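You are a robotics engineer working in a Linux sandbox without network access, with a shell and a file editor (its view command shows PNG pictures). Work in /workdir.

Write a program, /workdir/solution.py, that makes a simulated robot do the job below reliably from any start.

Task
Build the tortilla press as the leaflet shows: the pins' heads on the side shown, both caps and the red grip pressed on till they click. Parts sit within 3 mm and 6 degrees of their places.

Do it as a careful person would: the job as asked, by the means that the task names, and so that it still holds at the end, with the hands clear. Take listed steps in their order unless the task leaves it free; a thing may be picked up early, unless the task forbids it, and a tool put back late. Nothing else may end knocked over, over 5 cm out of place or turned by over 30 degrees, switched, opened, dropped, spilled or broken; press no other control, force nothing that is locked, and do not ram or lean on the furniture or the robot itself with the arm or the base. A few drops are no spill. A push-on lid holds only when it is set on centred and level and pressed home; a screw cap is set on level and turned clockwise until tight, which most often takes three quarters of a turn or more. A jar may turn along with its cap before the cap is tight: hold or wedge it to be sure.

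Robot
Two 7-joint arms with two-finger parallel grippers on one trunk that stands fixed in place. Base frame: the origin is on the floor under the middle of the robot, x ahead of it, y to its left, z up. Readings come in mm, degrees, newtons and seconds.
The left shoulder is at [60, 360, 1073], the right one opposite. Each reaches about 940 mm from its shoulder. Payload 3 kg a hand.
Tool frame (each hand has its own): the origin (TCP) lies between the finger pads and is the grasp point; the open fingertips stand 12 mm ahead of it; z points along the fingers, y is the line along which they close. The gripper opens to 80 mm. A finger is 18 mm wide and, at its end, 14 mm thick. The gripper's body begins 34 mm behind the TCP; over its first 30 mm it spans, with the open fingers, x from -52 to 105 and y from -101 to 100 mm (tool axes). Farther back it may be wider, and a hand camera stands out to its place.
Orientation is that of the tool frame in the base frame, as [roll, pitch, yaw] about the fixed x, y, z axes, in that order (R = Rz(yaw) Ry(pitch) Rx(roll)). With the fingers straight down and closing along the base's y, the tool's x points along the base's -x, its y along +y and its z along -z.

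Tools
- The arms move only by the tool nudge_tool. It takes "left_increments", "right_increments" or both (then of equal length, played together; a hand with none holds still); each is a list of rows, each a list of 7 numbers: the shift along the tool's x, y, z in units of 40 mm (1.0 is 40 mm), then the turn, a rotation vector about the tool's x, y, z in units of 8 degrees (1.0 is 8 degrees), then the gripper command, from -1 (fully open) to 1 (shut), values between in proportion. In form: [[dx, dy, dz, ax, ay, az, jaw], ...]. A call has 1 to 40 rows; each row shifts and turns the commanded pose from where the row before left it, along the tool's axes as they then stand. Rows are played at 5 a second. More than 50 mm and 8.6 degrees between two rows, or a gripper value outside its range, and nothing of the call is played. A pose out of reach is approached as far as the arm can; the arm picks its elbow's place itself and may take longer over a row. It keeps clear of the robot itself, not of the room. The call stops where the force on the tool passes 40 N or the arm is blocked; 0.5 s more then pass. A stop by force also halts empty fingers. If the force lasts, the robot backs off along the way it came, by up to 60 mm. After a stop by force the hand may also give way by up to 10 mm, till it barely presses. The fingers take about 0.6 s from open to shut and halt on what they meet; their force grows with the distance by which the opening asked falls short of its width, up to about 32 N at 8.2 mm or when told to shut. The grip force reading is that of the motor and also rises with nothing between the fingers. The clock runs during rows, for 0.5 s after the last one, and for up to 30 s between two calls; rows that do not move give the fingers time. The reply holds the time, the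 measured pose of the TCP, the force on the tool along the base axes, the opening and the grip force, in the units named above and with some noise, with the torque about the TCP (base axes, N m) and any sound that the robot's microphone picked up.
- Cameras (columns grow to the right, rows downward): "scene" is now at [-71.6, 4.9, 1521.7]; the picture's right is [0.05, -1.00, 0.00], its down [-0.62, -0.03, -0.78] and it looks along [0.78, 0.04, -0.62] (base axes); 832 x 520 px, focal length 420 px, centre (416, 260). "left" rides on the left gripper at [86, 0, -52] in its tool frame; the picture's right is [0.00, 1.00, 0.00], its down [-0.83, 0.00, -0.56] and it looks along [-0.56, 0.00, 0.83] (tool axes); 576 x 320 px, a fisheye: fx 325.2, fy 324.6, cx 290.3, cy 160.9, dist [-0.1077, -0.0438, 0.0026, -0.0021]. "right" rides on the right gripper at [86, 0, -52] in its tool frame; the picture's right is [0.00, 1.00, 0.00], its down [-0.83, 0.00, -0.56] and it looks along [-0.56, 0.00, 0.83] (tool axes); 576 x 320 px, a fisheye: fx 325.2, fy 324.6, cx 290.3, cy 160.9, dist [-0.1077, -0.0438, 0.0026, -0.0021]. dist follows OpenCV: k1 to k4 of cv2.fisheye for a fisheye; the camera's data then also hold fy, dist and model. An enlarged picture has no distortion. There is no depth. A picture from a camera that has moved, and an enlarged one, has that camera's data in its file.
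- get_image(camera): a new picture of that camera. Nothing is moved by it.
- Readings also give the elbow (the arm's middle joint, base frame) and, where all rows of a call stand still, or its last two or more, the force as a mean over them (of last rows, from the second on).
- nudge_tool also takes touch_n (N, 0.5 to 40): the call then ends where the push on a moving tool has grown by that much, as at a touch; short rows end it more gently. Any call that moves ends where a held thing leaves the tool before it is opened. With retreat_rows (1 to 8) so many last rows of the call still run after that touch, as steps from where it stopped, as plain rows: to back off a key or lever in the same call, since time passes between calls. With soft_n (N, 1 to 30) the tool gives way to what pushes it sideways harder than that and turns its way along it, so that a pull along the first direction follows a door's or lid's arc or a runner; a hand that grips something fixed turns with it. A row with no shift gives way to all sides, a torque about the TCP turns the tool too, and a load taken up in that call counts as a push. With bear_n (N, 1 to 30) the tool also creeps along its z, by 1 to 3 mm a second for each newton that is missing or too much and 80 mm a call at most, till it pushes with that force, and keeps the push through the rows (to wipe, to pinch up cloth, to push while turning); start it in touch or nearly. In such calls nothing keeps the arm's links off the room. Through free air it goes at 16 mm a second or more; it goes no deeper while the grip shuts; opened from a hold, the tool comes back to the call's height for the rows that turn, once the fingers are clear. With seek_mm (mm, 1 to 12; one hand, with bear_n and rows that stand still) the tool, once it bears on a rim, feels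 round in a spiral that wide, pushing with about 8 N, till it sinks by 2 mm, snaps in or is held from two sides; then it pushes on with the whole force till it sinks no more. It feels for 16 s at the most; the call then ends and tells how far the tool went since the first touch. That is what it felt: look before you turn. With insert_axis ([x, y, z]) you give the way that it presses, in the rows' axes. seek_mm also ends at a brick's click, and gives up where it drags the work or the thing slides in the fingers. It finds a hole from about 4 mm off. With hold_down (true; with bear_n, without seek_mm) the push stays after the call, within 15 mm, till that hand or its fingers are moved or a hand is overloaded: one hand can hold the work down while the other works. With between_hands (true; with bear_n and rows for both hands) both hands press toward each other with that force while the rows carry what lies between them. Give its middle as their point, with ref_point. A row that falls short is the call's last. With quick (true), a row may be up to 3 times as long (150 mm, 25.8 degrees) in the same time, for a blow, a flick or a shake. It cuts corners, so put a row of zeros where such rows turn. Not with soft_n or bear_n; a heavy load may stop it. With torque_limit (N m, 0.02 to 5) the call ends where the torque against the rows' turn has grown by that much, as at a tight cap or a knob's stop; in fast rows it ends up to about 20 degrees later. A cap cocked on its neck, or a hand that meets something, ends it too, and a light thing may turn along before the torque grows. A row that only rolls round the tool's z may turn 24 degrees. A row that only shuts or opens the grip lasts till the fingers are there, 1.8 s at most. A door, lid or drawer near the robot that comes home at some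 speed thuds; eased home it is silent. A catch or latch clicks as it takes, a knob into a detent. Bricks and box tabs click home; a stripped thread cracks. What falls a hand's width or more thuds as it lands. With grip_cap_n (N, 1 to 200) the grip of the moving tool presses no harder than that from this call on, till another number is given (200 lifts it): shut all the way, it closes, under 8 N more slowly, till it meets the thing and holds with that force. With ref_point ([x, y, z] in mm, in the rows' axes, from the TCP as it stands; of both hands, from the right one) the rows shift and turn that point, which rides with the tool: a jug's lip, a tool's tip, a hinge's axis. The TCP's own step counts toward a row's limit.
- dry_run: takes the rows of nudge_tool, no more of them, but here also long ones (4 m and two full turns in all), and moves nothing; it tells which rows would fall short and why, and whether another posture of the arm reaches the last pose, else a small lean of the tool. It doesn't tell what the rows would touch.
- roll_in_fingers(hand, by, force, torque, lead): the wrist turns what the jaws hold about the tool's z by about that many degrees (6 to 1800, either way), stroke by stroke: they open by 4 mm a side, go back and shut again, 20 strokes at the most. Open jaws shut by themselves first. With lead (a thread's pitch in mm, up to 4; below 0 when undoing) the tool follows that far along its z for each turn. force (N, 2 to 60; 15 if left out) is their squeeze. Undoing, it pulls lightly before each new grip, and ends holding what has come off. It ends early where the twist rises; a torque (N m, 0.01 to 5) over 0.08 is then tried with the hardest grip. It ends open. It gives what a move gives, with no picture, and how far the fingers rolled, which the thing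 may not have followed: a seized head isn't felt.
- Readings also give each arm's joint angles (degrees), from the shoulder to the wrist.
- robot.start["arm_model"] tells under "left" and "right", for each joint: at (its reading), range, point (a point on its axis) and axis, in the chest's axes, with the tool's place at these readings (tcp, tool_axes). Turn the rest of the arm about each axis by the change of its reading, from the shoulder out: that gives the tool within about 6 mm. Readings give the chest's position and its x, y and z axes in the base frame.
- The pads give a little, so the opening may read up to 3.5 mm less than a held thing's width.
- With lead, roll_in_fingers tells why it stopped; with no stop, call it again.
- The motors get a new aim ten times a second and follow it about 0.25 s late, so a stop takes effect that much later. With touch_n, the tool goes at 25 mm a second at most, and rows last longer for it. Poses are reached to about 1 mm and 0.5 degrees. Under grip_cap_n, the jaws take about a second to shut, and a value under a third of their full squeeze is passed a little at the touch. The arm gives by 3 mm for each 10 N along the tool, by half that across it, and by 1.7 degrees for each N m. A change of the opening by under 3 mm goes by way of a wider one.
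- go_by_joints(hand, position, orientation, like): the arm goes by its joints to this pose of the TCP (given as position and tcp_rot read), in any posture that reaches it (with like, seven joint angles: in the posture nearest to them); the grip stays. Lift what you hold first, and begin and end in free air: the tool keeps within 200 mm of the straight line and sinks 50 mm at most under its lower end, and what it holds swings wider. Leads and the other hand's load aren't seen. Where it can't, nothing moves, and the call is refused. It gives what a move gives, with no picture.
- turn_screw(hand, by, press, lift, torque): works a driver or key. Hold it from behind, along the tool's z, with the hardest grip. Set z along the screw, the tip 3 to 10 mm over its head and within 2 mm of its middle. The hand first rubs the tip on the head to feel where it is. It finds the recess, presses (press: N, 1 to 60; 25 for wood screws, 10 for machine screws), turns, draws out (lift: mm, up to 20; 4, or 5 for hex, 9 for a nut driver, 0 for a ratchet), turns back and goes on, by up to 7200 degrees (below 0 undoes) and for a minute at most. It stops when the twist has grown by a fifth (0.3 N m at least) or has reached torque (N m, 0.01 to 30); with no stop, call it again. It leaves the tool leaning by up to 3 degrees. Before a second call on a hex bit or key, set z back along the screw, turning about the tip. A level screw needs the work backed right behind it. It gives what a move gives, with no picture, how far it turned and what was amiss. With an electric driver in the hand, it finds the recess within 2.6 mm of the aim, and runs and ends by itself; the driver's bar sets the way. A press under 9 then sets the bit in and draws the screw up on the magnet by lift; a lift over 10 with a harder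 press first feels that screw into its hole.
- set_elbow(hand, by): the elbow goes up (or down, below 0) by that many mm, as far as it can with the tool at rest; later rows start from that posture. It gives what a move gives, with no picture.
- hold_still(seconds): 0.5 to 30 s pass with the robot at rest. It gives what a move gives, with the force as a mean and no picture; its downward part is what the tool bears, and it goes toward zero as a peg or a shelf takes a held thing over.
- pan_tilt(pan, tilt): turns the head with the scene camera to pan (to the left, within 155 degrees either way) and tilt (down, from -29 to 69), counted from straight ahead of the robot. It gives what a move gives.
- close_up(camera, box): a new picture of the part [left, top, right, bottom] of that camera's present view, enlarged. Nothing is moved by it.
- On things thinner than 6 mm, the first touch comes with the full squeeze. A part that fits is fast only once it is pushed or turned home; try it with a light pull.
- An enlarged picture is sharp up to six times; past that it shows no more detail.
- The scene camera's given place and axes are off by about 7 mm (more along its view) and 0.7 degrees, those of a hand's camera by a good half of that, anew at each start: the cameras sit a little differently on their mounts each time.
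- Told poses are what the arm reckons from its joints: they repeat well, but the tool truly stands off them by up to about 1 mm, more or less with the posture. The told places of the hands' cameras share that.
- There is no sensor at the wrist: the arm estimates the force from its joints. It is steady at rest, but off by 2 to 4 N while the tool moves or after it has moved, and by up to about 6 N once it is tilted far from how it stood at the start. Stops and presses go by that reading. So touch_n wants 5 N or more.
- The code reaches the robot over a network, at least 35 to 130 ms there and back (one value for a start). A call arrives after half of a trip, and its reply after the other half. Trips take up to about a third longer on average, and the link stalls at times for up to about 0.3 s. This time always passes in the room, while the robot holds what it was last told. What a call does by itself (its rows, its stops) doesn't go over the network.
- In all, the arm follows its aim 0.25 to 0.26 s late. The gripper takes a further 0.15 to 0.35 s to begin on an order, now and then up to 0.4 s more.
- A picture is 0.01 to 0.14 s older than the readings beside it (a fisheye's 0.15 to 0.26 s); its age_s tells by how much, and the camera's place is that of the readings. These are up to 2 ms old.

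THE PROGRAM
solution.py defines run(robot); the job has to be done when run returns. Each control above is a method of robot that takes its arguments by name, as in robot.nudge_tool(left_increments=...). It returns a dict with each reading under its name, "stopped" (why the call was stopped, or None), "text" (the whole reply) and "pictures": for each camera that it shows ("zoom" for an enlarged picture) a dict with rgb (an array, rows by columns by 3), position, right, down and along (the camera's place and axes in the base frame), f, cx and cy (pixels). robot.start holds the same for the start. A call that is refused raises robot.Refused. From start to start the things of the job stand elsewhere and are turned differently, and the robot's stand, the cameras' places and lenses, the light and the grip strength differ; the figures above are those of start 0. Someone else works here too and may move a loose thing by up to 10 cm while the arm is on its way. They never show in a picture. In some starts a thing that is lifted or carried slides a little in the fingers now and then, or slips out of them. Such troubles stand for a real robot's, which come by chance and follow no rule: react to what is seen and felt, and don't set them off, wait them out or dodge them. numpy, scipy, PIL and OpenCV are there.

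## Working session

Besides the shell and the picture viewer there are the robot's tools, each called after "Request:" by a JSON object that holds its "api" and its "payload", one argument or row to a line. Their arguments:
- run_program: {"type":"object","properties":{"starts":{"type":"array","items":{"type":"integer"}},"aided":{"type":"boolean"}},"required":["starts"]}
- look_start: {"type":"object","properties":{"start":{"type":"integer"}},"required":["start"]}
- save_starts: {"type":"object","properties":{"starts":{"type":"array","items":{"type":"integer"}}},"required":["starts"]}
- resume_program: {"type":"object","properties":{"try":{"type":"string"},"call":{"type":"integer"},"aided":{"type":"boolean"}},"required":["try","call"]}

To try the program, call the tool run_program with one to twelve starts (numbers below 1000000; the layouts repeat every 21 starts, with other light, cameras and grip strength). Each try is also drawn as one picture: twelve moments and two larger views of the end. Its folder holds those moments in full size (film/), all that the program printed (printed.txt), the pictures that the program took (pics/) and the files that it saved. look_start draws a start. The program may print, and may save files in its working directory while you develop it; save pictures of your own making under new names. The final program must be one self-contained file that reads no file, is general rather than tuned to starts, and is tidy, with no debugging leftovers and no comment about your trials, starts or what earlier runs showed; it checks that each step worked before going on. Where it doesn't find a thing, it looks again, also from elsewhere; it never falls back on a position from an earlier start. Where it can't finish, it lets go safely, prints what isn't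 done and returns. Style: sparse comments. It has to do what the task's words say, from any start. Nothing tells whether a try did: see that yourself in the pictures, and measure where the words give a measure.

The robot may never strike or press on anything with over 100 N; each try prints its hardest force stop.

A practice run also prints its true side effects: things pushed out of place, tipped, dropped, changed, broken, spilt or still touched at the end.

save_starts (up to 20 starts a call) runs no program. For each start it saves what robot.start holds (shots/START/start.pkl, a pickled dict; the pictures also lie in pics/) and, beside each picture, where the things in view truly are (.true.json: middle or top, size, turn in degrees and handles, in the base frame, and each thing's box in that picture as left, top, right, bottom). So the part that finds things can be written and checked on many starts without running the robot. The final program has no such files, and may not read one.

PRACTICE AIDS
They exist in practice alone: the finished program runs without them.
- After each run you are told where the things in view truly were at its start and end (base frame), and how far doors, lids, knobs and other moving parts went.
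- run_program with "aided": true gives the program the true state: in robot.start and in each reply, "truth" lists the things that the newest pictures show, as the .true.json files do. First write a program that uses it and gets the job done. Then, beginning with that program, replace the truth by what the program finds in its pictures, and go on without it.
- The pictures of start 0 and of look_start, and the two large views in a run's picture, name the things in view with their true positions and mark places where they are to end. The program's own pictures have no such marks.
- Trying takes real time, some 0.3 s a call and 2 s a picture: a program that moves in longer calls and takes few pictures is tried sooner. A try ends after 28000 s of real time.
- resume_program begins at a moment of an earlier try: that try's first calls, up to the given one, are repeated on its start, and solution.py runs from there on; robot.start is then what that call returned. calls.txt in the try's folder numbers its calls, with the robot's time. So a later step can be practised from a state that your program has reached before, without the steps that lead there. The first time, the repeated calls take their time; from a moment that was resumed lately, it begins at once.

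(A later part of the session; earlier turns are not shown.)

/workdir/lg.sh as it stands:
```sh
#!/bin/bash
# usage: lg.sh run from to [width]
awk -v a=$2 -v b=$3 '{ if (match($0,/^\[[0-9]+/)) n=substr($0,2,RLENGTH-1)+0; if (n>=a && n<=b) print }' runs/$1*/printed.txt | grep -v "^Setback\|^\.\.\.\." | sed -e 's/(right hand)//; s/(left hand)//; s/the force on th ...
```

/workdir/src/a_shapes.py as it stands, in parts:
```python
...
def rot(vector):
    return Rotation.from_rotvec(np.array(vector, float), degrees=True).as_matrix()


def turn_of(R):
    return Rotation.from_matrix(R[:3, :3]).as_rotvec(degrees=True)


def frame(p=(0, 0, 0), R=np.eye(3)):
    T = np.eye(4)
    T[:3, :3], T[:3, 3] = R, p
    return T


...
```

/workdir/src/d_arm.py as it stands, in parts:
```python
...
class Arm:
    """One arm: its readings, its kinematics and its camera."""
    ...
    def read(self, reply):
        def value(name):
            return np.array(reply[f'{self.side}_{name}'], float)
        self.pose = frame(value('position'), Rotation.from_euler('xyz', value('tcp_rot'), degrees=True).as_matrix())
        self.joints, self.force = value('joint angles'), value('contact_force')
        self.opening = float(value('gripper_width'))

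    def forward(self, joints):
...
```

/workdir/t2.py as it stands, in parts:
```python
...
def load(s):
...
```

View /workdir/start0/pics/000_scene.png

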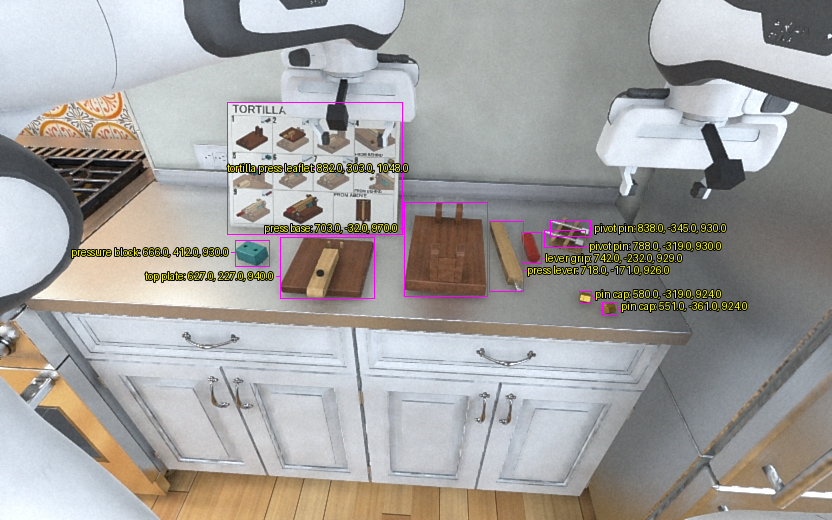

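```bash
cd /workdir; python3 fake.py -v 2>&1 | cut -c1-900; ls runs/016_start0 runs/016_start12; nproc
```

```text
0 ok ['grip'] rows 1904 calls 169 cpu 7 front 502.0
    l:plate32@132,227,34 h178 t0 l-0 | ->h-2 t0 l-0 | r:hold h-2 t-0 l0 | -> base 132,21,0 | r:pin22@316,-383,20 h-118 t12 l-0 | ->h-90 t12 l-8 | r:cap22@48,-357,14 h108 t12 l0 | ->h-135 t12 l-0 | l:cap22@67,-128,14 h-135 t12 l-0 | ->h90 t12 l8 | l:block56@164,412,17 h157 t-0 l0 | ->h-0 t-0 l0 | r:lever32@211,-172,13 h-174 t0 l0 | ->h-180 t0 l0 | r:pin22@266,-357,20 h-118 t12 l-0 | ->h-90 t12 l-8 | r:cap22@79,-317,14 h-106 t12 l-0 | ->h-90 t12 l-0 | l:cap22@70,-122,13 h90 t-0 l0 | ->h90 t-0 l8 | r:grip28@235,-232,16 h-178 t-0 l-0 | ->h-180 t-0 l-0
1 ok ['grip'] rows 1863 calls 167 cpu 3 front 498.0
    l:plate32@153,205,34 h-101 t12 l0 | ->h-176 t12 l-0 | r:hold h-176 t0 l-0 | -> base 132,-0,0 | r:pin22@380,-420,21 h93 t12 l4 | ->h90 t12 l32 | r:cap22@155,-418,14 h117 t12 l0 | ->h-135 t12 l0 | l:cap22@67,-128,16 h-135 t12 l0 | ->h90 t12 l8 | l:block56@161,390,17 h161 t-0 l-0 | ->h0 t0 l-0 | r:lever32@232,-205,13 h-179 t-0 l-0 | ->h-180 t-0 l-0 | r:pin22@324,-424,20 h-87 t12 l-0 | ->h-90 t12 l-8 | r:cap22@225,-273,14 h121 t12 l-0 | ->h-135 t12 l-0 | l:cap22@67,-128,16 h-135 t12 l-0 | ->h90 t12 l8 | r:grip28@90,-301,16 h179 t-0 l-0 | ->h180 t-0 l0
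2 ok ['grip'] rows 1930 calls 169 cpu 5 front 502.0
    l:plate32@172,328,34 h86 t-0 l0 | ->h-7 t0 l0 | l:hold h173 t-0 l-0 | -> base 132,121,0 | r:pin22@331,-198,20 h-97 t12 l-0 | ->h-90 t12 l-8 | l:cap22@33,-159,14 h84 t12 l0 | ->h90 t12 l8 | l:block56@42,447,17 h2 t-0 l0 | ->h-0 t-0 l-0 | r:lever32@220,-71,13 h-180 t-0 l-0 | ->h-180 t-0 l-0 | r:pin18@383,-201,31 h173 t12 l-0 | ->h0 t12 l-0 | r:pin22@70,-208,14 h90 t0 l0 | ->h-90 t4 l-8 | r:cap22@183,-240,14 h-105 t12 l0 | ->h-90 t12 l0 | l:cap22@70,-22,13 h90 t0 l0 | ->h90 t0 l8 | r:grip28@203,-133,16 h-164 t-0 l-0 | ->h-180 t-0 l0
3 ok ['grip'] rows 1865 calls 167 cpu 5 front 504.0
    l:plate32@117,357,34 h-104 t6 l-0 | ->h-178 t6 l-0 | l:hold h-178 t-0 l-0 | -> base 132,130,0 | r:pin22@346,-291,18 h-66 t-0 l0 | ->h-90 t0 l-8 | l:cap22@105,-126,14 h94 t12 l0 | ->h90 t12 l8 | l:block56@130,540,17 h-2 t0 l0 | ->h0 t0 l0 | r:lever32@217,-61,13 h171 t-0 l0 | ->h-180 t-0 l0 | r:pin18@393,-269,31 h-156 t12 l0 | ->h-0 t12 l0 | r:pin22@70,-208,14 h90 t0 l-0 | ->h-90 t4 l-8 | r:cap22@120,-307,14 h-116 t12 l0 | ->h-135 t12 l0 | l:cap22@47,2,13 h45 t-0 l0 | ->h90 t0 l8 | r:grip28@242,-163,16 h175 t-0 l0 | ->h-180 t0 l0
4 ok ['grip'] rows 1794 calls 167 cpu 3 front 548.0
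    l:plate32@147,296,34 h98 t12 l0 | ->h177 t12 l0 | l:hold h177 t-0 l-0 | -> base 132,116,0 | r:pin22@275,-236,20 h-79 t12 l-0 | ->h-90 t12 l-8 | r:cap22@79,-293,14 h-124 t12 l0 | ->h-90 t12 l0 | l:cap22@70,-22,13 h90 t-0 l-0 | ->h90 t-0 l8 | l:block56@82,529,17 h106 t-0 l-0 | ->h0 t-0 l-0 | r:lever32@217,-76,13 h177 t0 l-0 | ->h-180 t0 l-0 | r:pin22@220,-247,20 h-79 t12 l-0 | ->h-90 t12 l-16 | r:cap22@80,-227,14 h90 t6 l-0 | ->h-135 t6 l0 | l:cap22@67,-28,14 h-135 t12 l-0 | ->h90 t12 l16 | r:grip28@96,-139,16 h-174 t-0 l-0 | ->h-180 t-0 l-0
5 ok ['grip'] rows 1683 calls 154 cpu 2 front 500.0
    l:plate32@145,369,34 h88 t-0 l-0 | ->h-179 t0 l-0 | l:hold h-179 t0 l-0 | -> base 132,140,0 | r:pin22@326,-215,20 h-130 t12 l-0 | ->h-90 t12 l-8 | l:cap22@41,-82,14 h74 t12 l0 | ->h90 t12 l8 | l:block56@145,601,17 h45 t-0 l0 | ->h0 t-0 l0 | r:lever32@249,-52,13 h179 t-0 l-0 | ->h180 t-0 l-0 | r:pin22@283,-179,20 h-130 t12 l0 | ->h-90 t12 l-8 | r:cap22@110,-307,14 h-119 t12 l0 | ->h-90 t12 l0 | l:cap22@70,3,13 h90 t-0 l0 | ->h90 t-0 l8 | r:grip28@79,-157,16 h171 t-0 l-0 | ->h180 t-0 l0
6 ok ['grip'] rows 1914 calls 167 cpu 4 front 496.0
    l:plate32@147,138,35 h4 t-18 l0 | ->h-8 t-18 l0 | r:hold h-8 t0 l0 | -> base 132,0,-0 | r:pin22@352,-327,18 h-57 t0 l0 | ->h-90 t-0 l-8 | r:cap22@144,-387,14 h-119 t12 l0 | ->h-135 t12 l0 | l:cap22@47,-123,16 h45 t-0 l0 | ->h90 t-0 l8 | l:block56@92,373,17 h33 t0 l-0 | ->h-0 t-0 l-0 | r:lever32@208,-210,13 h180 t-0 l0 | ->h180 t-0 l0 | r:pin22@305,-358,20 h-57 t12 l0 | ->h-90 t12 l-8 | r:cap22@140,-326,14 h107 t12 l-0 | ->h-135 t12 l0 | l:cap22@67,-128,16 h-135 t12 l-0 | ->h90 t12 l8 | r:grip28@125,-276,16 h-171 t-0 l0 | ->h180 t-0 l-0
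7 ok ['grip'] rows 1831 calls 166 cpu 3 front 502.0
    l:plate32@153,253,34 h104 t-12 l-0 | ->h-1 t-12 l-0 | l:hold h179 t-0 l-0 | -> base 132,68,0 | r:pin22@327,-311,20 h-102 t12 l-0 | ->h-90 t12 l-8 | r:cap22@58,-350,14 h100 t12 l0 | ->h-135 t12 l0 | l:cap22@67,-78,14 h-135 t12 l-0 | ->h90 t12 l8 | l:block56@93,437,17 h51 t0 l0 | ->h0 t0 l-0 | r:lever32@284,-125,13 h-174 t0 l-0 | ->h180 t0 l-0 | r:pin22@272,-300,20 h-102 t12 l0 | ->h-90 t12 l-8 | r:cap22@153,-290,14 h116 t12 l0 | ->h-135 t12 l0 | l:cap22@67,-78,14 h-135 t12 l-0 | ->h90 t12 l8 | r:grip28@75,-146,16 h-180 t0 l-0 | ->h-180 t0 l-0
8 ok ['grip'] rows 1871 calls 168 cpu 5 front 550.0
    l:plate32@145,289,34 h81 t-6 l0 | ->h-9 t-6 l0 | l:hold h171 t0 l0 | -> base 132,82,0 | r:pin22@225,-358,20 h-122 t12 l-0 | ->h-90 t12 l-8 | r:cap22@126,-215,14 h-111 t12 l0 | ->h-135 t12 l0 | l:cap22@47,-48,13 h45 t-0 l0 | ->h90 t-0 l8 | l:block56@74,499,17 h120 t-0 l0 | ->h-0 t0 l0 | r:lever32@204,-110,13 h180 t0 l0 | ->h180 t0 l0 | r:pin22@178,-329,20 h-122 t12 l-0 | ->h-90 t12 l-8 | r:cap22@58,-182,14 h95 t6 l0 | ->h-135 t6 l0 | l:cap22@42,-53,14 h-135 t12 l0 | ->h90 t12 l8 | r:grip28@229,-198,16 h171 t-0 l0 | ->h-180 t-0 l0
9 ok ['grip'] rows 1892 calls 168 cpu 3 front 508.0
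    l:plate32@126,262,34 h-2 t-6 l0 | ->h5 t-6 l0 | l:hold h5 t0 l0 | -> base 132,87,-0 | r:pin22@262,-350,20 h-111 t12 l-0 | ->h-90 t12 l-8 | r:cap22@63,-314,14 h-120 t12 l0 | ->h-90 t12 l0 | l:cap22@70,-47,13 h90 t-0 l0 | ->h90 t0 l8 | l:block56@92,415,17 h-118 t0 l0 | ->h-0 t0 l0 | r:lever32@223,-105,13 h175 t-0 l0 | ->h180 t-0 l0 | r:pin22@210,-330,20 h-111 t12 l-0 | ->h-90 t12 l-8 | r:cap22@111,-217,13 h89 t-0 l0 | ->h-135 t-0 l-0 | l:cap22@42,-53,14 h-135 t12 l-0 | ->h90 t12 l8 | r:grip28@212,-193,16 h156 t-0 l0 | ->h-180 t-0 l-0
10 ok ['grip'] rows 1778 calls 166 cpu 3 front 504.0
    l:plate32@145,263,34 h-169 t0 l0 | ->h179 t0 l0 | l:hold h179 t0 l-0 | -> base 132,59,-0 | r:pin22@248,-354,20 h-128 t12 l-0 | ->h-90 t12 l-8 | r:cap22@56,-317,14 h103 t12 l0 | ->h-135 t12 l-0 | l:cap22@67,-78,14 h-135 t12 l-0 | ->h90 t12 l8 | l:block56@91,560,17 h-170 t0 l0 | ->h-0 t0 l0 | r:lever32@229,-133,13 h179 t-0 l-0 | ->h180 t-0 l-0 | r:pin22@204,-320,20 h-128 t12 l0 | ->h-90 t12 l-8 | r:cap22@119,-253,14 h-124 t12 l0 | ->h-90 t12 l0 | l:cap22@70,-72,13 h90 t-0 l-0 | ->h90 t-0 l8 | r:grip28@77,-200,16 h-167 t-0 l-0 | ->h180 t-0 l-0
11 ok ['grip'] rows 2102 calls 185 cpu 4 front 506.0
    l:plate32@153,400,34 h-104 t-0 l-0 | ->h-10 t-0 l0 | l:hold h170 t-0 l0 | -> base 132,132,-0 | r:pin22@347,-189,21 h116 t18 l0 | ->h90 t18 l24 | r:cap22@149,-278,14 h123 t12 l-0 | ->h-135 t12 l-0 | l:cap22@67,-3,14 h-135 t12 l-0 | ->h90 t12 l8 | l:block56@170,585,17 h44 t0 l0 | ->h-0 t0 l-0 | r:lever32@198,-60,13 h180 t-0 l0 | ->h180 t-0 l0 | r:pin18@392,-166,31 h-154 t18 l-0 | ->h0 t18 l-0 | r:pin22@70,-208,14 h90 t0 l0 | ->h-90 t4 l-8 | r:cap22@247,-220,14 h109 t12 l-0 | ->h-135 t12 l-0 | l:cap22@67,-3,14 h-135 t12 l-0 | ->h90 t12 l8 | r:grip28@196,-156,16 h-153 t-0 l0 | ->h180 t-0 l-0
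12 ok ['grip'] rows 1957 calls 180 cpu 4 front 500.0
    l:plate32@149,447,34 h82 t-0 l0 | ->h173 t0 l0 | l:hold h173 t-0 l0 | -> base 132,175,-0 | r:pin22@348,-155,20 h-100 t12 l-0 | ->h-90 t12 l-8 | r:cap22@180,-282,13 h-110 t0 l0 | ->h-90 t-0 l-0 | l:cap22@70,3,13 h90 t-0 l0 | ->h90 t0 l8 | l:block56@114,660,17 h-132 t0 l-0 | ->h-0 t0 l0 | r:lever32@235,-15,13 h172 t-0 l-0 | ->h-180 t-0 l-0 | r:pin18@396,-161,31 h170 t25 l-0 | ->h45 t25 l0 | r:pin22@40,-220,14 h135 t12 l-0 | ->h-90 t16 l-8 | r:cap22@222,-215,14 h122 t12 l-0 | ->h-135 t12 l0 | l:cap22@67,-3,14 h-135 t12 l0 | ->h90 t12 l8 | r:grip28@140,-94,16 h-165 t-0 l0 | ->h180 t-0 l-0
13 ok ['grip'] rows 1790 calls 165 cpu 8 front 602.0
    l:plate32@162,233,35 h84 t18 l0 | ->h174 t18 l-0 | l:hold h174 t0 l0 | -> base 132,20,-0 | r:pin22@245,-359,18 h-76 t6 l0 | ->h-90 t6 l-8 | r:cap22@88,-405,14 h100 t12 l-0 | ->h-135 t12 l-0 | l:cap22@42,-128,14 h-135 t12 l-0 | ->h90 t12 l8 | l:block56@138,470,17 h168 t-6 l0 | ->h-0 t-6 l0 | r:lever32@191,-172,13 h177 t-0 l0 | ->h180 t-0 l0 | r:pin22@191,-374,20 h-76 t12 l0 | ->h-90 t12 l-16 | r:cap22@46,-297,14 h-112 t12 l-0 | ->h-90 t12 l0 | l:cap22@70,-122,13 h90 t-0 l0 | ->h90 t0 l16 | r:grip28@83,-241,16 h-166 t-0 l0 | ->h180 t-0 l0
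14 ok ['grip'] rows 1826 calls 156 cpu 7 front 508.0
    l:plate32@96,265,34 h-81 t-12 l0 | ->h-2 t-12 l0 | l:hold h178 t-0 l0 | -> base 132,69,0 | r:pin22@255,-352,20 h-128 t12 l-0 | ->h-90 t12 l-8 | l:cap22@128,-161,14 h104 t12 l-0 | ->h90 t12 l8 | l:block56@161,453,17 h22 t-0 l0 | ->h0 t-0 l0 | r:lever32@284,-135,13 h179 t-0 l-0 | ->h-180 t-0 l-0 | r:pin22@211,-318,20 h-128 t12 l0 | ->h-90 t12 l-8 | r:cap22@121,-336,14 h127 t12 l-0 | ->h-135 t12 l-0 | l:cap22@142,-103,14 h-135 t12 l0 | ->h90 t12 l8 | r:grip28@59,-123,16 h-179 t-0 l-0 | ->h-180 t-0 l-0
15 ok ['grip'] rows 1787 calls 165 cpu 3 front 502.0
    l:plate32@145,260,34 h111 t-0 l0 | ->h-175 t-0 l-0 | l:hold h-175 t-0 l0 | -> base 132,65,-0 | r:pin22@281,-338,20 h-78 t12 l0 | ->h-90 t12 l-8 | r:cap22@71,-276,13 h84 t0 l-0 | ->h-135 t0 l-0 | l:cap22@42,-78,14 h-135 t12 l-0 | ->h90 t12 l8 | l:block56@162,503,17 h8 t0 l-0 | ->h-0 t0 l0 | r:lever32@252,-127,13 h179 t-0 l-0 | ->h-180 t-0 l-0 | r:pin22@227,-350,20 h-78 t12 l0 | ->h-90 t12 l-8 | r:cap22@120,-258,14 h-125 t12 l-0 | ->h-90 t12 l-0 | l:cap22@70,-72,13 h90 t-0 l-0 | ->h90 t-0 l8 | r:grip28@110,-196,16 h165 t-0 l-0 | ->h-180 t-0 l-0
16 ok ['grip'] rows 1789 calls 165 cpu 5 front 508.0
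    r:hold h-178 t0 l0 | -> base 132,-30,-0 | l:plate32@112,296,34 h130 t-0 l0 | ->h180 t-0 l0 | r:pin22@340,-374,20 h-88 t12 l0 | ->h-90 t12 l-8 | r:cap22@126,-341,14 h106 t12 l-0 | ->h135 t12 l-0 | l:cap22@92,153,14 h135 t12 l0 | ->h90 t12 l8 | l:block56@46,101,22 h72 t0 l0 | ->h-0 t-0 l0 | r:lever32@257,-169,15 h178 t-12 l0 | ->h180 t-12 l0 | r:pin22@284,-376,20 h-88 t12 l0 | ->h-90 t12 l-8 | r:cap22@78,-288,14 h-118 t12 l0 | ->h135 t12 l0 | l:cap22@47,98,14 h-45 t0 l-0 | ->h90 t0 l8 | r:grip28@195,-235,16 h-167 t0 l-0 | ->h180 t0 l-0
17 ok ['grip'] rows 1719 calls 152 cpu 3 front 496.0
    l:plate32@121,399,34 h101 t-0 l-0 | ->h178 t0 l-0 | l:hold h178 t0 l-0 | -> base 132,166,0 | r:pin22@366,-240,21 h-86 t12 l-4 | ->h-90 t12 l-8 | l:cap22@109,-103,14 h108 t12 l-0 | ->h90 t12 l8 | l:block40@212,676,17 h170 t0 l-0 | ->h-90 t0 l-0 | l:block56@70,325,22 h180 t0 l0 | ->h0 t0 l0 | r:lever32@274,-26,13 h176 t0 l-0 | ->h-180 t0 l-0 | r:pin22@310,-244,20 h-86 t12 l0 | ->h-90 t12 l-8 | l:cap22@95,-50,14 h65 t12 l0 | ->h90 t12 l8 | r:grip28@237,-111,16 h166 t0 l-0 | ->h-180 t0 l-0
18 ok ['grip'] rows 1902 calls 168 cpu 5 front 502.0
    l:plate32@143,271,35 h-11 t18 l0 | ->h174 t18 l0 | r:hold h174 t-0 l-0 | -> base 132,26,0 | r:pin22@287,-369,20 h-53 t12 l-0 | ->h-90 t12 l-8 | r:cap22@128,-413,14 h80 t12 l0 | ->h-135 t12 l0 | l:cap22@67,-103,16 h-135 t12 l-0 | ->h90 t12 l8 | l:block56@202,480,17 h154 t0 l0 | ->h0 t0 l0 | r:lever32@221,-166,13 h177 t0 l-0 | ->h-180 t-0 l-0 | r:pin22@243,-403,20 h-53 t12 l-0 | ->h-90 t12 l-8 | r:cap22@110,-296,14 h-108 t12 l0 | ->h-135 t12 l0 | l:cap22@47,-98,16 h45 t-0 l0 | ->h90 t-0 l8 | r:grip28@88,-254,16 h-178 t-0 l-0 | ->h-180 t-0 l0
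19 ok ['grip'] rows 1957 calls 181 cpu 5 front 502.0
    l:plate32@141,284,34 h91 t0 l0 | ->h-177 t0 l0 | l:hold h-177 t0 l0 | -> base 132,75,-0 | r:pin22@334,-341,20 h-82 t12 l0 | ->h-90 t12 l-8 | r:cap22@117,-279,14 h-102 t12 l-0 | ->h-135 t12 l-0 | l:cap22@47,-48,16 h45 t-0 l0 | ->h90 t0 l8 | l:block56@139,530,17 h4 t-0 l0 | ->h-0 t-0 l-0 | r:lever32@207,-117,13 h175 t-0 l0 | ->h180 t-0 l0 | r:pin18@385,-330,31 h-172 t12 l-0 | ->h-0 t12 l-0 | r:pin22@95,-208,14 h90 t0 l0 | ->h-90 t4 l-8 | r:cap22@38,-247,14 h124 t12 l-0 | ->h-135 t12 l-0 | l:cap22@67,-53,16 h-135 t12 l0 | ->h90 t12 l8 | r:grip28@200,-219,16 h155 t-0 l-0 | ->h180 t-0 l0
runs/016_start0:
calls.txt
ck_block_315.pkl
ck_high_cap_406.pkl
ck_high_cap_413.pkl
ck_high_cap_420.pkl
ck_high_cap_427.pkl
ck_high_cap_434.pkl
ck_high_cap_462.pkl
ck_high_cap_469.pkl
ck_high_pin_363.pkl
ck_high_pin_382.pkl
ck_high_pin_441.pkl
ck_lever_338.pkl
ck_low_cap_182.pkl
ck_low_cap_243.pkl
ck_low_cap_254.pkl
ck_low_cap_266.pkl
ck_low_pin_106.pkl
ck_low_pin_124.pkl
ck_low_pin_33.pkl
ck_low_pin_52.pkl
ck_low_pin_70.pkl
ck_low_pin_88.pkl
ck_plate_10.pkl
film
film.png
fits.pkl
pics
printed.txt
solution.py

runs/016_start12:
calls.txt
ck_low_pin_29.pkl
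ck_low_pin_49.pkl
ck_low_pin_58.pkl
ck_low_pin_67.pkl
ck_low_pin_76.pkl
ck_low_pin_85.pkl
ck_plate_10.pkl
film
film.png
fits.pkl
pics
printed.txt
solution.py
2
```

```bash
cd /workdir; ./lg.sh 016_start12 28 60 200; head -c 1500 runs/016_start12/calls.txt; ls runs/016_start12/film runs/016_start12/pics | head -40
```

```text
[29 66s] fit refit base [29] 0.79 moved [-0.4 -0.4 0.1] [ 0. -0. -0.1]
[29 66s] measure plate plate
[29 66s] fit refit plate [29] 0.91 moved [ 0.9 -0.2 0. ] [-0.2 -0.3 0.6]
[29 66s] error plate True [ 0.8 -0.4 0.8] 0.5171803947283196 err [ 1.2 -0.2 1.4] yaw -0 tilt 0 | base err [ 1. -0.8 1.1] yaw 0 tilt 0
[29 66s] STEP low pin cpu 9
[29 66s] slide_base 0 175
[30 69s] inspect left base 10
[31 69s] match base 0.83 [0.4 0.4 0.5] [-0. 0.1 0.1]
[31 69s] -> [757.8 134.4 916.6] -6.6 err [ 1.5 -0.4 1.6] yaw 0 tilt 0
[33 74s] nudge 13 t8 l [648.9 147.4 980.8] F[ 0.9 -0.9 -0.4] w80.0 
[36 81s] let_go left
[38 86s] locate_base 25
[39 89s] inspect left base 25 0.7
[40 89s] match base 0.78 [ 1.8 -0.6 -0.8] [-0.1 -0.2 -0.2]
[40 89s] -> [638.5 172.1 915.8] -1.1 err [ 1.3 -0.8 0.8] yaw -0 tilt 0
[40 89s] pick right pin
[42 96s] nudge 18 r [ 726.4 -197.8 1081.7] F[ 0.3 1.1 -1.9] w80.0 stopped in row 14 : the force on the tool passed its limit the right forearm leant on something, up to 28 N
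[42 96s] SETBACK the right hand did not get to its place (stopped in row 14 : the force on the tool passed its limit at 40 N (the readings are from after the stop); the commanded pose is now the measu
[42 96s] free_hands
[43 99s] nudge 14 r [ 399.8 -275.7 1268. ] F[ 0.3 2.2 -0.9] w80.0 the right forearm leant on something, up to 18 N
[43 99s] overview
[47 99s] top 916.1 front 502.0 right -356.0
[47 99s] leaflet [787. 463.2 916.7] 3 
[47 99s] base [638.5 172.1 915.8] -1 err [ 1.3 -0.8 0.8] yaw -0 tilt 0
[47 99s] plate [621.5 172.1 948.4] -1 err [ 1.6 -0.9 0.4] yaw 0 tilt 0
[47 99s] block [613.4 658.7 930.3] 47 err [-0.6 -1.3 0.3] yaw -1 tilt 0
[47 99s] lever [738.7 -16.5 929.8] -8 err [-1.3 -0.5 3.8] yaw 0 tilt 90
[47 99s] grip [645.7 -94.7 930.5] 15 err [ 0.7 -1.7 1.5] yaw -0 tilt 90
[47 99s] rest [ 878.5 -119.4 921.4] 80 
[47 99s] cap [ 681.8 -286.9 925.5] -111 err [ 2.8 -1.9 1.5] yaw -1 tilt 90
[47 99s] cap [ 726.8 -219.5 925.1] -55 err [ 2.8 -1.5 1.1] yaw 3 tilt 90
[47 99s] pin [ 909.5 -123.4 932.9] 83 err [-0.5 -0.7 2.9] yaw 3 tilt 90
[47 99s] pin [ 853.7 -113.3 933.4] 79 err [-1.4 -0.6 3.4] yaw -1 tilt 90
[47 99s] review
[47 99s] locate_base 25
[48 104s] inspect left base 25 0.7
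[49 104s] match base 0.77 [-0.1 -0. -0.4] [0. 0. 0.1]
[49 104s] -> [638.4 172.1 915.4] -1.0 err [ 1.2 -0.8 0.4] yaw -0 tilt 0
[49 104s] measure plate plate
[49 104s] fit refit plate [49] 0.92 moved [-0.9 0. 1.1] [-0.4 -0.4 0.1]
[49 104s] error plate True [-0.1 -0.2 1.1] 0.7416892551575999 err [ 0.4 -0.7 1. ] yaw 0 tilt 0 | base err [ 1.2 -0.8 0.4] yaw -0 tilt 0
[49 104s] STEP low pin cpu 11
[49 104s] slide_base 0 175
[49 104s] pick right pin
[51 111s] nudge 18 r [ 726.9 -198.9 1083.9] F[1.1 1.7 0.4] w80.0 stopped in row 14 : the arm was blocked (forearm on someth the right forearm leant on something, up to 43 N
[51 111s] SETBACK the right hand did not get to its place (stopped in row 14 : the arm was blocked (forearm on something outside); the commanded pose is now the measured one)
[51 111s] free_hands
[52 114s] nudge 14 r [ 400.7 -275.3 1269.7] F[-0.4 1.7 -0.3] w80.0 the right forearm leant on something, up to 17 N
[52 114s] overview
[56 114s] top 916.1 front 502.0 right -356.0
[56 114s] leaflet [787. 463.2 916.7] 3 
[56 114s] base [638.4 172.1 915.4] -1 err [ 1.2 -0.8 0.4] yaw -0 tilt 0
[56 114s] plate [621.4 172. 948. ] -1 err [ 1.5 -1. -0. ] yaw 0 tilt 0
[56 114s] block [613.4 658.7 930.3] 47 err [-0.6 -1.3 0.3] yaw -1 tilt 0
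[56 114s] lever [738.7 -16.5 929.8] -8 err [-1.3 -0.5 3.8] yaw 0 tilt 90
[56 114s] grip [645.7 -94.7 930.5] 15 err [ 0.7 -1.7 1.5] yaw -0 tilt 90
[56 114s] rest [ 878.5 -119.4 921.4] 80 
[56 114s] cap [ 681.8 -286.9 925.5] -111 err [ 2.8 -1.9 1.5] yaw -1 tilt 90
[56 114s] cap [ 726.8 -219.5 925.1] -55 err [ 2.8 -1.5 1.1] yaw 3 tilt 90
[56 114s] pin [ 909.5 -123.4 932.9] 83 err [-0.5 -0.7 2.9] yaw 3 tilt 90
[56 114s] pin [ 853.7 -113.3 933.4] 79 err [-1.4 -0.6 3.4] yaw -1 tilt 90
[56 114s] review
[56 114s] locate_base 25
[57 119s] inspect left base 25 0.7
[58 119s] match base 0.79 [0.4 0.4 0.5] [ 0. -0.1 -0. ]
[58 119s] -> [638.8 172.5 915.9] -1.0 err [ 1.5 -0.5 0.9] yaw -0 tilt 0
[58 119s] measure plate plate
[58 119s] fit refit plate [58] 0.93 moved [-0.8 -0.1 1.3] [-0.4 -0.4 0.1]
[58 119s] error plate True [-0. -0.3 1.3] 0.768743159071617 err [ 0.8 -0.5 1.7] yaw 0 tilt 0 | base err [ 1.5 -0.5 0.9] yaw -0 tilt 0
[58 119s] STEP low pin cpu 12
[58 119s] slide_base 0 175
[58 119s] pick right pin
[60 128s] nudge 18 r [ 723.6 -183.1 1088.8] F[1.9 1. 0.2] w80.0 stopped in row 14 : the arm was blocked (forearm on someth the right forearm leant on something, up to 76 N hardest press of base, trunk
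[60 128s] SETBACK the right hand did not get to its place (stopped in row 14 : the arm was blocked (forearm on something outside); the commanded pose is now the measured one)
[60 128s] free_hands
1 2.8 s nudge_tool
2 3.9 s pan_tilt
3 3.9 s close_up
4 4.2 s close_up
5 4.3 s get_image
6 4.4 s close_up
7 4.6 s close_up
8 4.8 s close_up
9 10.8 s nudge_tool
10 10.8 s close_up
11 22.8 s nudge_tool
12 22.9 s close_up
13 25.8 s nudge_tool
14 25.9 s close_up
15 27.8 s nudge_tool
16 29.5 s nudge_tool
17 32.3 s nudge_tool
18 34.0 s nudge_tool
19 35.2 s nudge_tool
20 37.1 s nudge_tool
21 45.0 s nudge_tool
22 45.0 s close_up
23 45.1 s close_up
24 46.6 s nudge_tool
25 55.2 s nudge_tool
26 60.1 s nudge_tool
27 61.6 s nudge_tool
28 65.6 s nudge_tool
29 65.7 s close_up
30 69.0 s nudge_tool
31 69.1 s close_up
32 71.0 s nudge_tool
33 74.1 s nudge_tool
34 76.1 s nudge_tool
35 77.3 s nudge_tool
36 81.3 s nudge_tool
37 83.2 s nudge_tool
38 85.6 s nudge_tool
39 88.6 s nudge_tool
40 88.7 s close_up
41 92.5 s nudge_tool
42 95.8 s nudge_tool
43 99.2 s nudge_tool
44 99.3 s get_image
45 99.4 s close_up
46 99.6 s close_up
47 99.7 s close_up
48 103.7 s nudge_tool
49 103.7 s close_up
50 107.7 s nudge_tool
51 111.1 s nudge_tool
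52 114.5 s nudge_tool
53 114.5 s get_image
54 114.6 s close_up
55 114.8 s close_up
56 115.0 s close_up
57 118.9 s nudge_tool
58 119.0 s close_up
59 122.9 s nudge_tool
60 128.0 s nudge_tool
61 131.3 s nudge_tool
62 131.4 s get_image
63 131.5 s close_up
64 131.7 s close_up
65 131.8 s close_up
66 135.8 s nudge_tool
67 135.9 s close_up
68 139.8 s nudge_tool
69 143.9 s nudge_tool
70 147.3 s nudge_tool
71 147.3 s get_image
72 147.4 s close_up
73 147.7 s close_up
74 147.8 s close_upruns/016_start12/film:
00_0s.png
01_11s.png
02_35s.png
03_55s.png
04_74s.png
05_89s.png
06_108s.png
07_114s.png
08_131s.png
09_147s.png
10_163s.png
11_179s.png

runs/016_start12/pics:
000_left.json
000_left.png
000_right.json
000_right.png
000_scene.json
000_scene.png
003_zoom.json
003_zoom.png
004_zoom.json
004_zoom.png
005_scene.json
005_scene.png
006_zoom.json
006_zoom.png
007_zoom.json
007_zoom.png
008_zoom.json
008_zoom.png
011_zoom.json
011_zoom.png
014_zoom.json
014_zoom.png
016_zoom.json
016_zoom.png
027_zoom.json
```

```bash
cd /workdir; cat > ik1.py <<'E'
import pickle,glob,numpy as np
exec(''.join(open(f).read() for f in sorted(glob.glob('src/[a-d]_*.py'))))
np.set_printoptions(precision=1,suppress=True,linewidth=200)
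st=pickle.load(open('shots/0/start.pkl','rb'))
A=[Arm(s,st) for s in('left','right')]
print(A[1].hubs, A[1].axes, A[1].zero)
m,moves=pickle.load(open('runs/017_start0/moves.pkl','rb'))
for n,b,k,a,s in moves:
    for i,h in enumerate(('left','right')):
        if h+'_increments' in k and abs(a[i][0]-b[i][0]).max()>5: print(n,h,b[i][0],'->',a[i][0],a[i][1][:3,3])
E
python3 ik1.py
```

```text
[[  59.9 -359.9 1073. ]
 [  59.9 -359.9 1073. ]
 [ -95.3 -363.8 1348.2]
 [ -23.9 -354.9 1388.6]
 [ 360.  -313.4 1460.1]
 [ 360.  -313.4 1460.1]
 [ 447.6 -304.7 1353. ]] [[ 0.   0.   1. ]
 [-0.   1.   0. ]
 [-0.5 -0.   0.9]
 [-0.1  1.  -0. ]
 [ 1.   0.1 -0. ]
 [-0.1  1.   0. ]
 [-0.   0.  -1. ]] [  1.4 -29.4   4.9 121.    2.5  88.4   5.7]
35 left [  23.4   41.6   13.9   51.8   -8.8   88.2 -147.7] -> [-13.3 -34.3  -4.4 122.5  -2.1  91.9 -16.9] [ 399.1  480.4 1267.4]
36 right [  2.9 -36.2   7.5 123.2   4.5  92.8   9.2] -> [10.4 15.7 23.7 99.2 -6.9 66.5 37.7] [ 598.   -28.6 1072. ]
39 right [ 10.6  16.8  23.4 101.5  -7.4  63.3  38.6] -> [ 10.9  19.8  22.7 104.7  -8.4  57.4  39.1] [598.4 -29.5 997.8]
42 right [ 10.9  19.8  22.7 104.7  -8.4  57.4  39.1] -> [ 12.5  20.9  22.  103.1  -8.8  58.1  44.7] [598.5 -19.1 997.6]
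43 right [ 12.5  20.9  22.  103.1  -8.8  58.1  44.7] -> [ 14.4  22.4  21.  100.9  -8.8  58.6  52.6] [602.   -6.3 997.2]
44 right [ 14.4  22.4  21.  100.9  -8.8  58.6  52.6] -> [15.9 23.6 20.1 98.8 -8.6 59.3 59. ] [605.2   2.5 997.2]
47 right [ 14.7  22.2  20.7 101.1  -8.5  58.4  54.1] -> [ 13.   20.9  21.5 103.   -8.3  58.1  46.4] [598.7 -17.7 997.6]
48 right [ 13.   20.9  21.5 103.   -8.3  58.1  46.4] -> [ 11.3  19.8  22.  104.7  -8.   57.3  39.9] [599.3 -30.9 997.4]
51 right [ 12.9  21.3  21.5 102.5  -8.5  58.2  44.6] -> [15.1 23.4 20.9 99.4 -9.  59.2 50.6] [603.4   1.  997.1]
52 right [15.1 23.4 20.9 99.4 -9.  59.2 50.6] -> [17.2 25.3 20.3 96.4 -9.4 60.2 55.7] [605.1  18.5 997.2]
55 right [15.8 23.5 21.  99.3 -8.9 59.  51. ] -> [ 13.5  21.3  21.5 102.5  -8.4  58.2  44. ] [597.8 -12.5 997.3]
56 right [ 13.5  21.3  21.5 102.5  -8.4  58.2  44. ] -> [ 11.7  19.6  21.7 105.1  -8.1  56.9  38.9] [598.3 -30.3 997.2]
62 right [ 11.4  19.3  21.7 104.6  -7.6  57.7  38.3] -> [ 13.1  20.2  21.  103.2  -7.9  57.8  44.8] [ 601.1  -20.9 1003. ]
63 right [ 13.1  20.2  21.  103.2  -7.9  57.8  44.8] -> [ 14.8  21.4  20.1 101.4  -8.1  58.7  52.5] [ 602.8  -11.3 1002. ]
64 right [ 14.8  21.4  20.1 101.4  -8.1  58.7  52.5] -> [16.1 22.9 19.5 99.2 -8.  59.  57.9] [ 607.1   -0.2 1001.7]
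67 right [ 15.   21.5  19.9 101.1  -7.7  59.2  53.3] -> [ 13.3  20.4  20.5 102.9  -7.7  58.2  46.1] [ 602.9  -23.  1002.4]
68 right [ 13.3  20.4  20.5 102.9  -7.7  58.2  46.1] -> [ 11.5  19.6  21.3 104.5  -7.3  56.9  37.8] [ 603.6  -32.8 1000.2]
72 right [ 11.6  19.6  21.3 104.7  -7.5  56.7  37.8] -> [ 11.3  12.4  23.  114.9  -5.5  52.6  36.4] [556.4 -33.6 999.5]
73 right [ 11.3  12.4  23.  114.9  -5.5  52.6  36.4] -> [ 12.2   5.7  24.5 123.3  -2.2  51.1  39.1] [504.5 -31.8 999.4]
83 right [ 11.9  12.6  22.6 114.5  -5.3  53.6  38.1] -> [ 11.    8.4  23.  110.6  -2.1  60.5  35.1] [ 555.8  -33.  1060. ]
84 right [ 11.    8.4  23.  110.6  -2.1  60.5  35.1] -> [12.6 21.7 20.8 82.8 -7.8 77.2 33.6] [ 642.3  -33.1 1123.9]
```

```bash
cd /workdir; cat > ik2.py <<'E'
import pickle,glob,sys,numpy as np
exec(''.join(open(f).read() for f in sorted(glob.glob('src/[a-d]_*.py'))))
np.set_printoptions(precision=1,suppress=True,linewidth=200)
st=pickle.load(open('shots/0/start.pkl','rb'))
A=[Arm(s,st) for s in('left','right')]
m,moves=pickle.load(open(sys.argv[1],'rb'))
def track(arm,q,rows,W,gain=0,rest=None):
    T=arm.forward(q)[0]
    for r in rows:
        for half in range(2):
            T=T@frame(np.array(r[:3])*20,rot(np.array(r[3:6])*4))
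            for _ in range(3):
                U,ax,hb=arm.forward(q)
                e=np.r_[T[:3,3]-U[:3,3],200*np.radians(turn_of(T@inv(U)))]
                J=np.vstack([np.cross(ax,U[:3,3]-hb).T,200*ax.T])
                P=W[:,None]*J.T@inv(J@(W[:,None]*J.T)+1e-2*np.eye(6))
                q=q+np.degrees(P@e)
            if gain: q=q+(np.eye(7)-P@J)@(rest-q)*gain
    return q
if __name__=='__main__':
  for n,b,k,a,s in moves:
    for i,h in enumerate(('left','right')):
        if h+'_increments' in k and abs(a[i][0]-b[i][0]).max()>5:
            q=track(A[i],b[i][0],k[h+'_increments'],np.ones(7))
            print(n,h,len(k[h+'_increments']),a[i][0],'err',q-a[i][0])
E
python3 ik2.py runs/017_start0/moves.pkl
```

```text
35 left 30 [-13.3 -34.3  -4.4 122.5  -2.1  91.9 -16.9] err [ 0.2 -2.5  0.7  1.3 -0.2  1.1  0.7]
36 right 14 [10.4 15.7 23.7 99.2 -6.9 66.5 37.7] err [-0.5 -0.   0.6  0.1 -0.  -0.1  0. ]
39 right 12 [ 10.9  19.8  22.7 104.7  -8.4  57.4  39.1] err [ 0.   0.1  0.1  0.1 -0.4 -0.1  0.4]
42 right 6 [ 12.5  20.9  22.  103.1  -8.8  58.1  44.7] err [-0.  -0.   0.  -0.   0.3 -0.2  1.2]
43 right 6 [ 14.4  22.4  21.  100.9  -8.8  58.6  52.6] err [-0.2 -0.3  0.1  0.3  0.1 -0.2  0.1]
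44 right 6 [15.9 23.6 20.1 98.8 -8.6 59.3 59. ] err [-0.  -0.1  0.1  0.3 -0.1 -0.2  0.2]
47 right 6 [ 13.   20.9  21.5 103.   -8.3  58.1  46.4] err [-0.2  0.2  0.2 -0.1 -0.1 -0.1 -0.7]
48 right 6 [ 11.3  19.8  22.  104.7  -8.   57.3  39.9] err [-0.1  0.2  0.2 -0.2 -0.2  0.3 -1. ]
51 right 7 [15.1 23.4 20.9 99.4 -9.  59.2 50.6] err [-0.  -0.   0.2  0.1  0.1 -0.2 -0. ]
52 right 6 [17.2 25.3 20.3 96.4 -9.4 60.2 55.7] err [-0.2  0.2  0.1 -0.2  0.   0.   0.1]
55 right 7 [ 13.5  21.3  21.5 102.5  -8.4  58.2  44. ] err [ 0.   0.  -0.2 -0.1 -0.1  0.   1.2]
56 right 6 [ 11.7  19.6  21.7 105.1  -8.1  56.9  38.9] err [ 0.1  0.  -0.1 -0.2  0.   0.4  0.9]
62 right 6 [ 13.1  20.2  21.  103.2  -7.9  57.8  44.8] err [-0.1  0.1  0.  -0.1  0.2  0.3  0.3]
63 right 6 [ 14.8  21.4  20.1 101.4  -8.1  58.7  52.5] err [-0.1  0.1  0.1 -0.1  0.3 -0.2 -0.6]
64 right 5 [16.1 22.9 19.5 99.2 -8.  59.  57.9] err [ 0.1 -0.2 -0.   0.2  0.   0.1  0.5]
67 right 7 [ 13.3  20.4  20.5 102.9  -7.7  58.2  46.1] err [-0.2  0.1  0.4  0.  -0.  -0.3 -1.6]
68 right 6 [ 11.5  19.6  21.3 104.5  -7.3  56.9  37.8] err [ 0.1 -0.1  0.2 -0.1 -0.2  0.6 -0.2]
72 right 12 [ 11.3  12.4  23.  114.9  -5.5  52.6  36.4] err [ 0.3 -0.  -0.2 -0.2  0.4  0.8  2.5]
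73 right 13 [ 12.2   5.7  24.5 123.3  -2.2  51.1  39.1] err [-0.1 -0.4  0.1  0.4  0.2 -0.3  0.6]
83 right 10 [ 11.    8.4  23.  110.6  -2.1  60.5  35.1] err [ 0.4  0.2  0.  -0.4 -1.1  1.   1.6]
84 right 12 [12.6 21.7 20.8 82.8 -7.8 77.2 33.6] err [-0.3 -0.1  0.3  0.2 -0.  -0.3  0.1]
```

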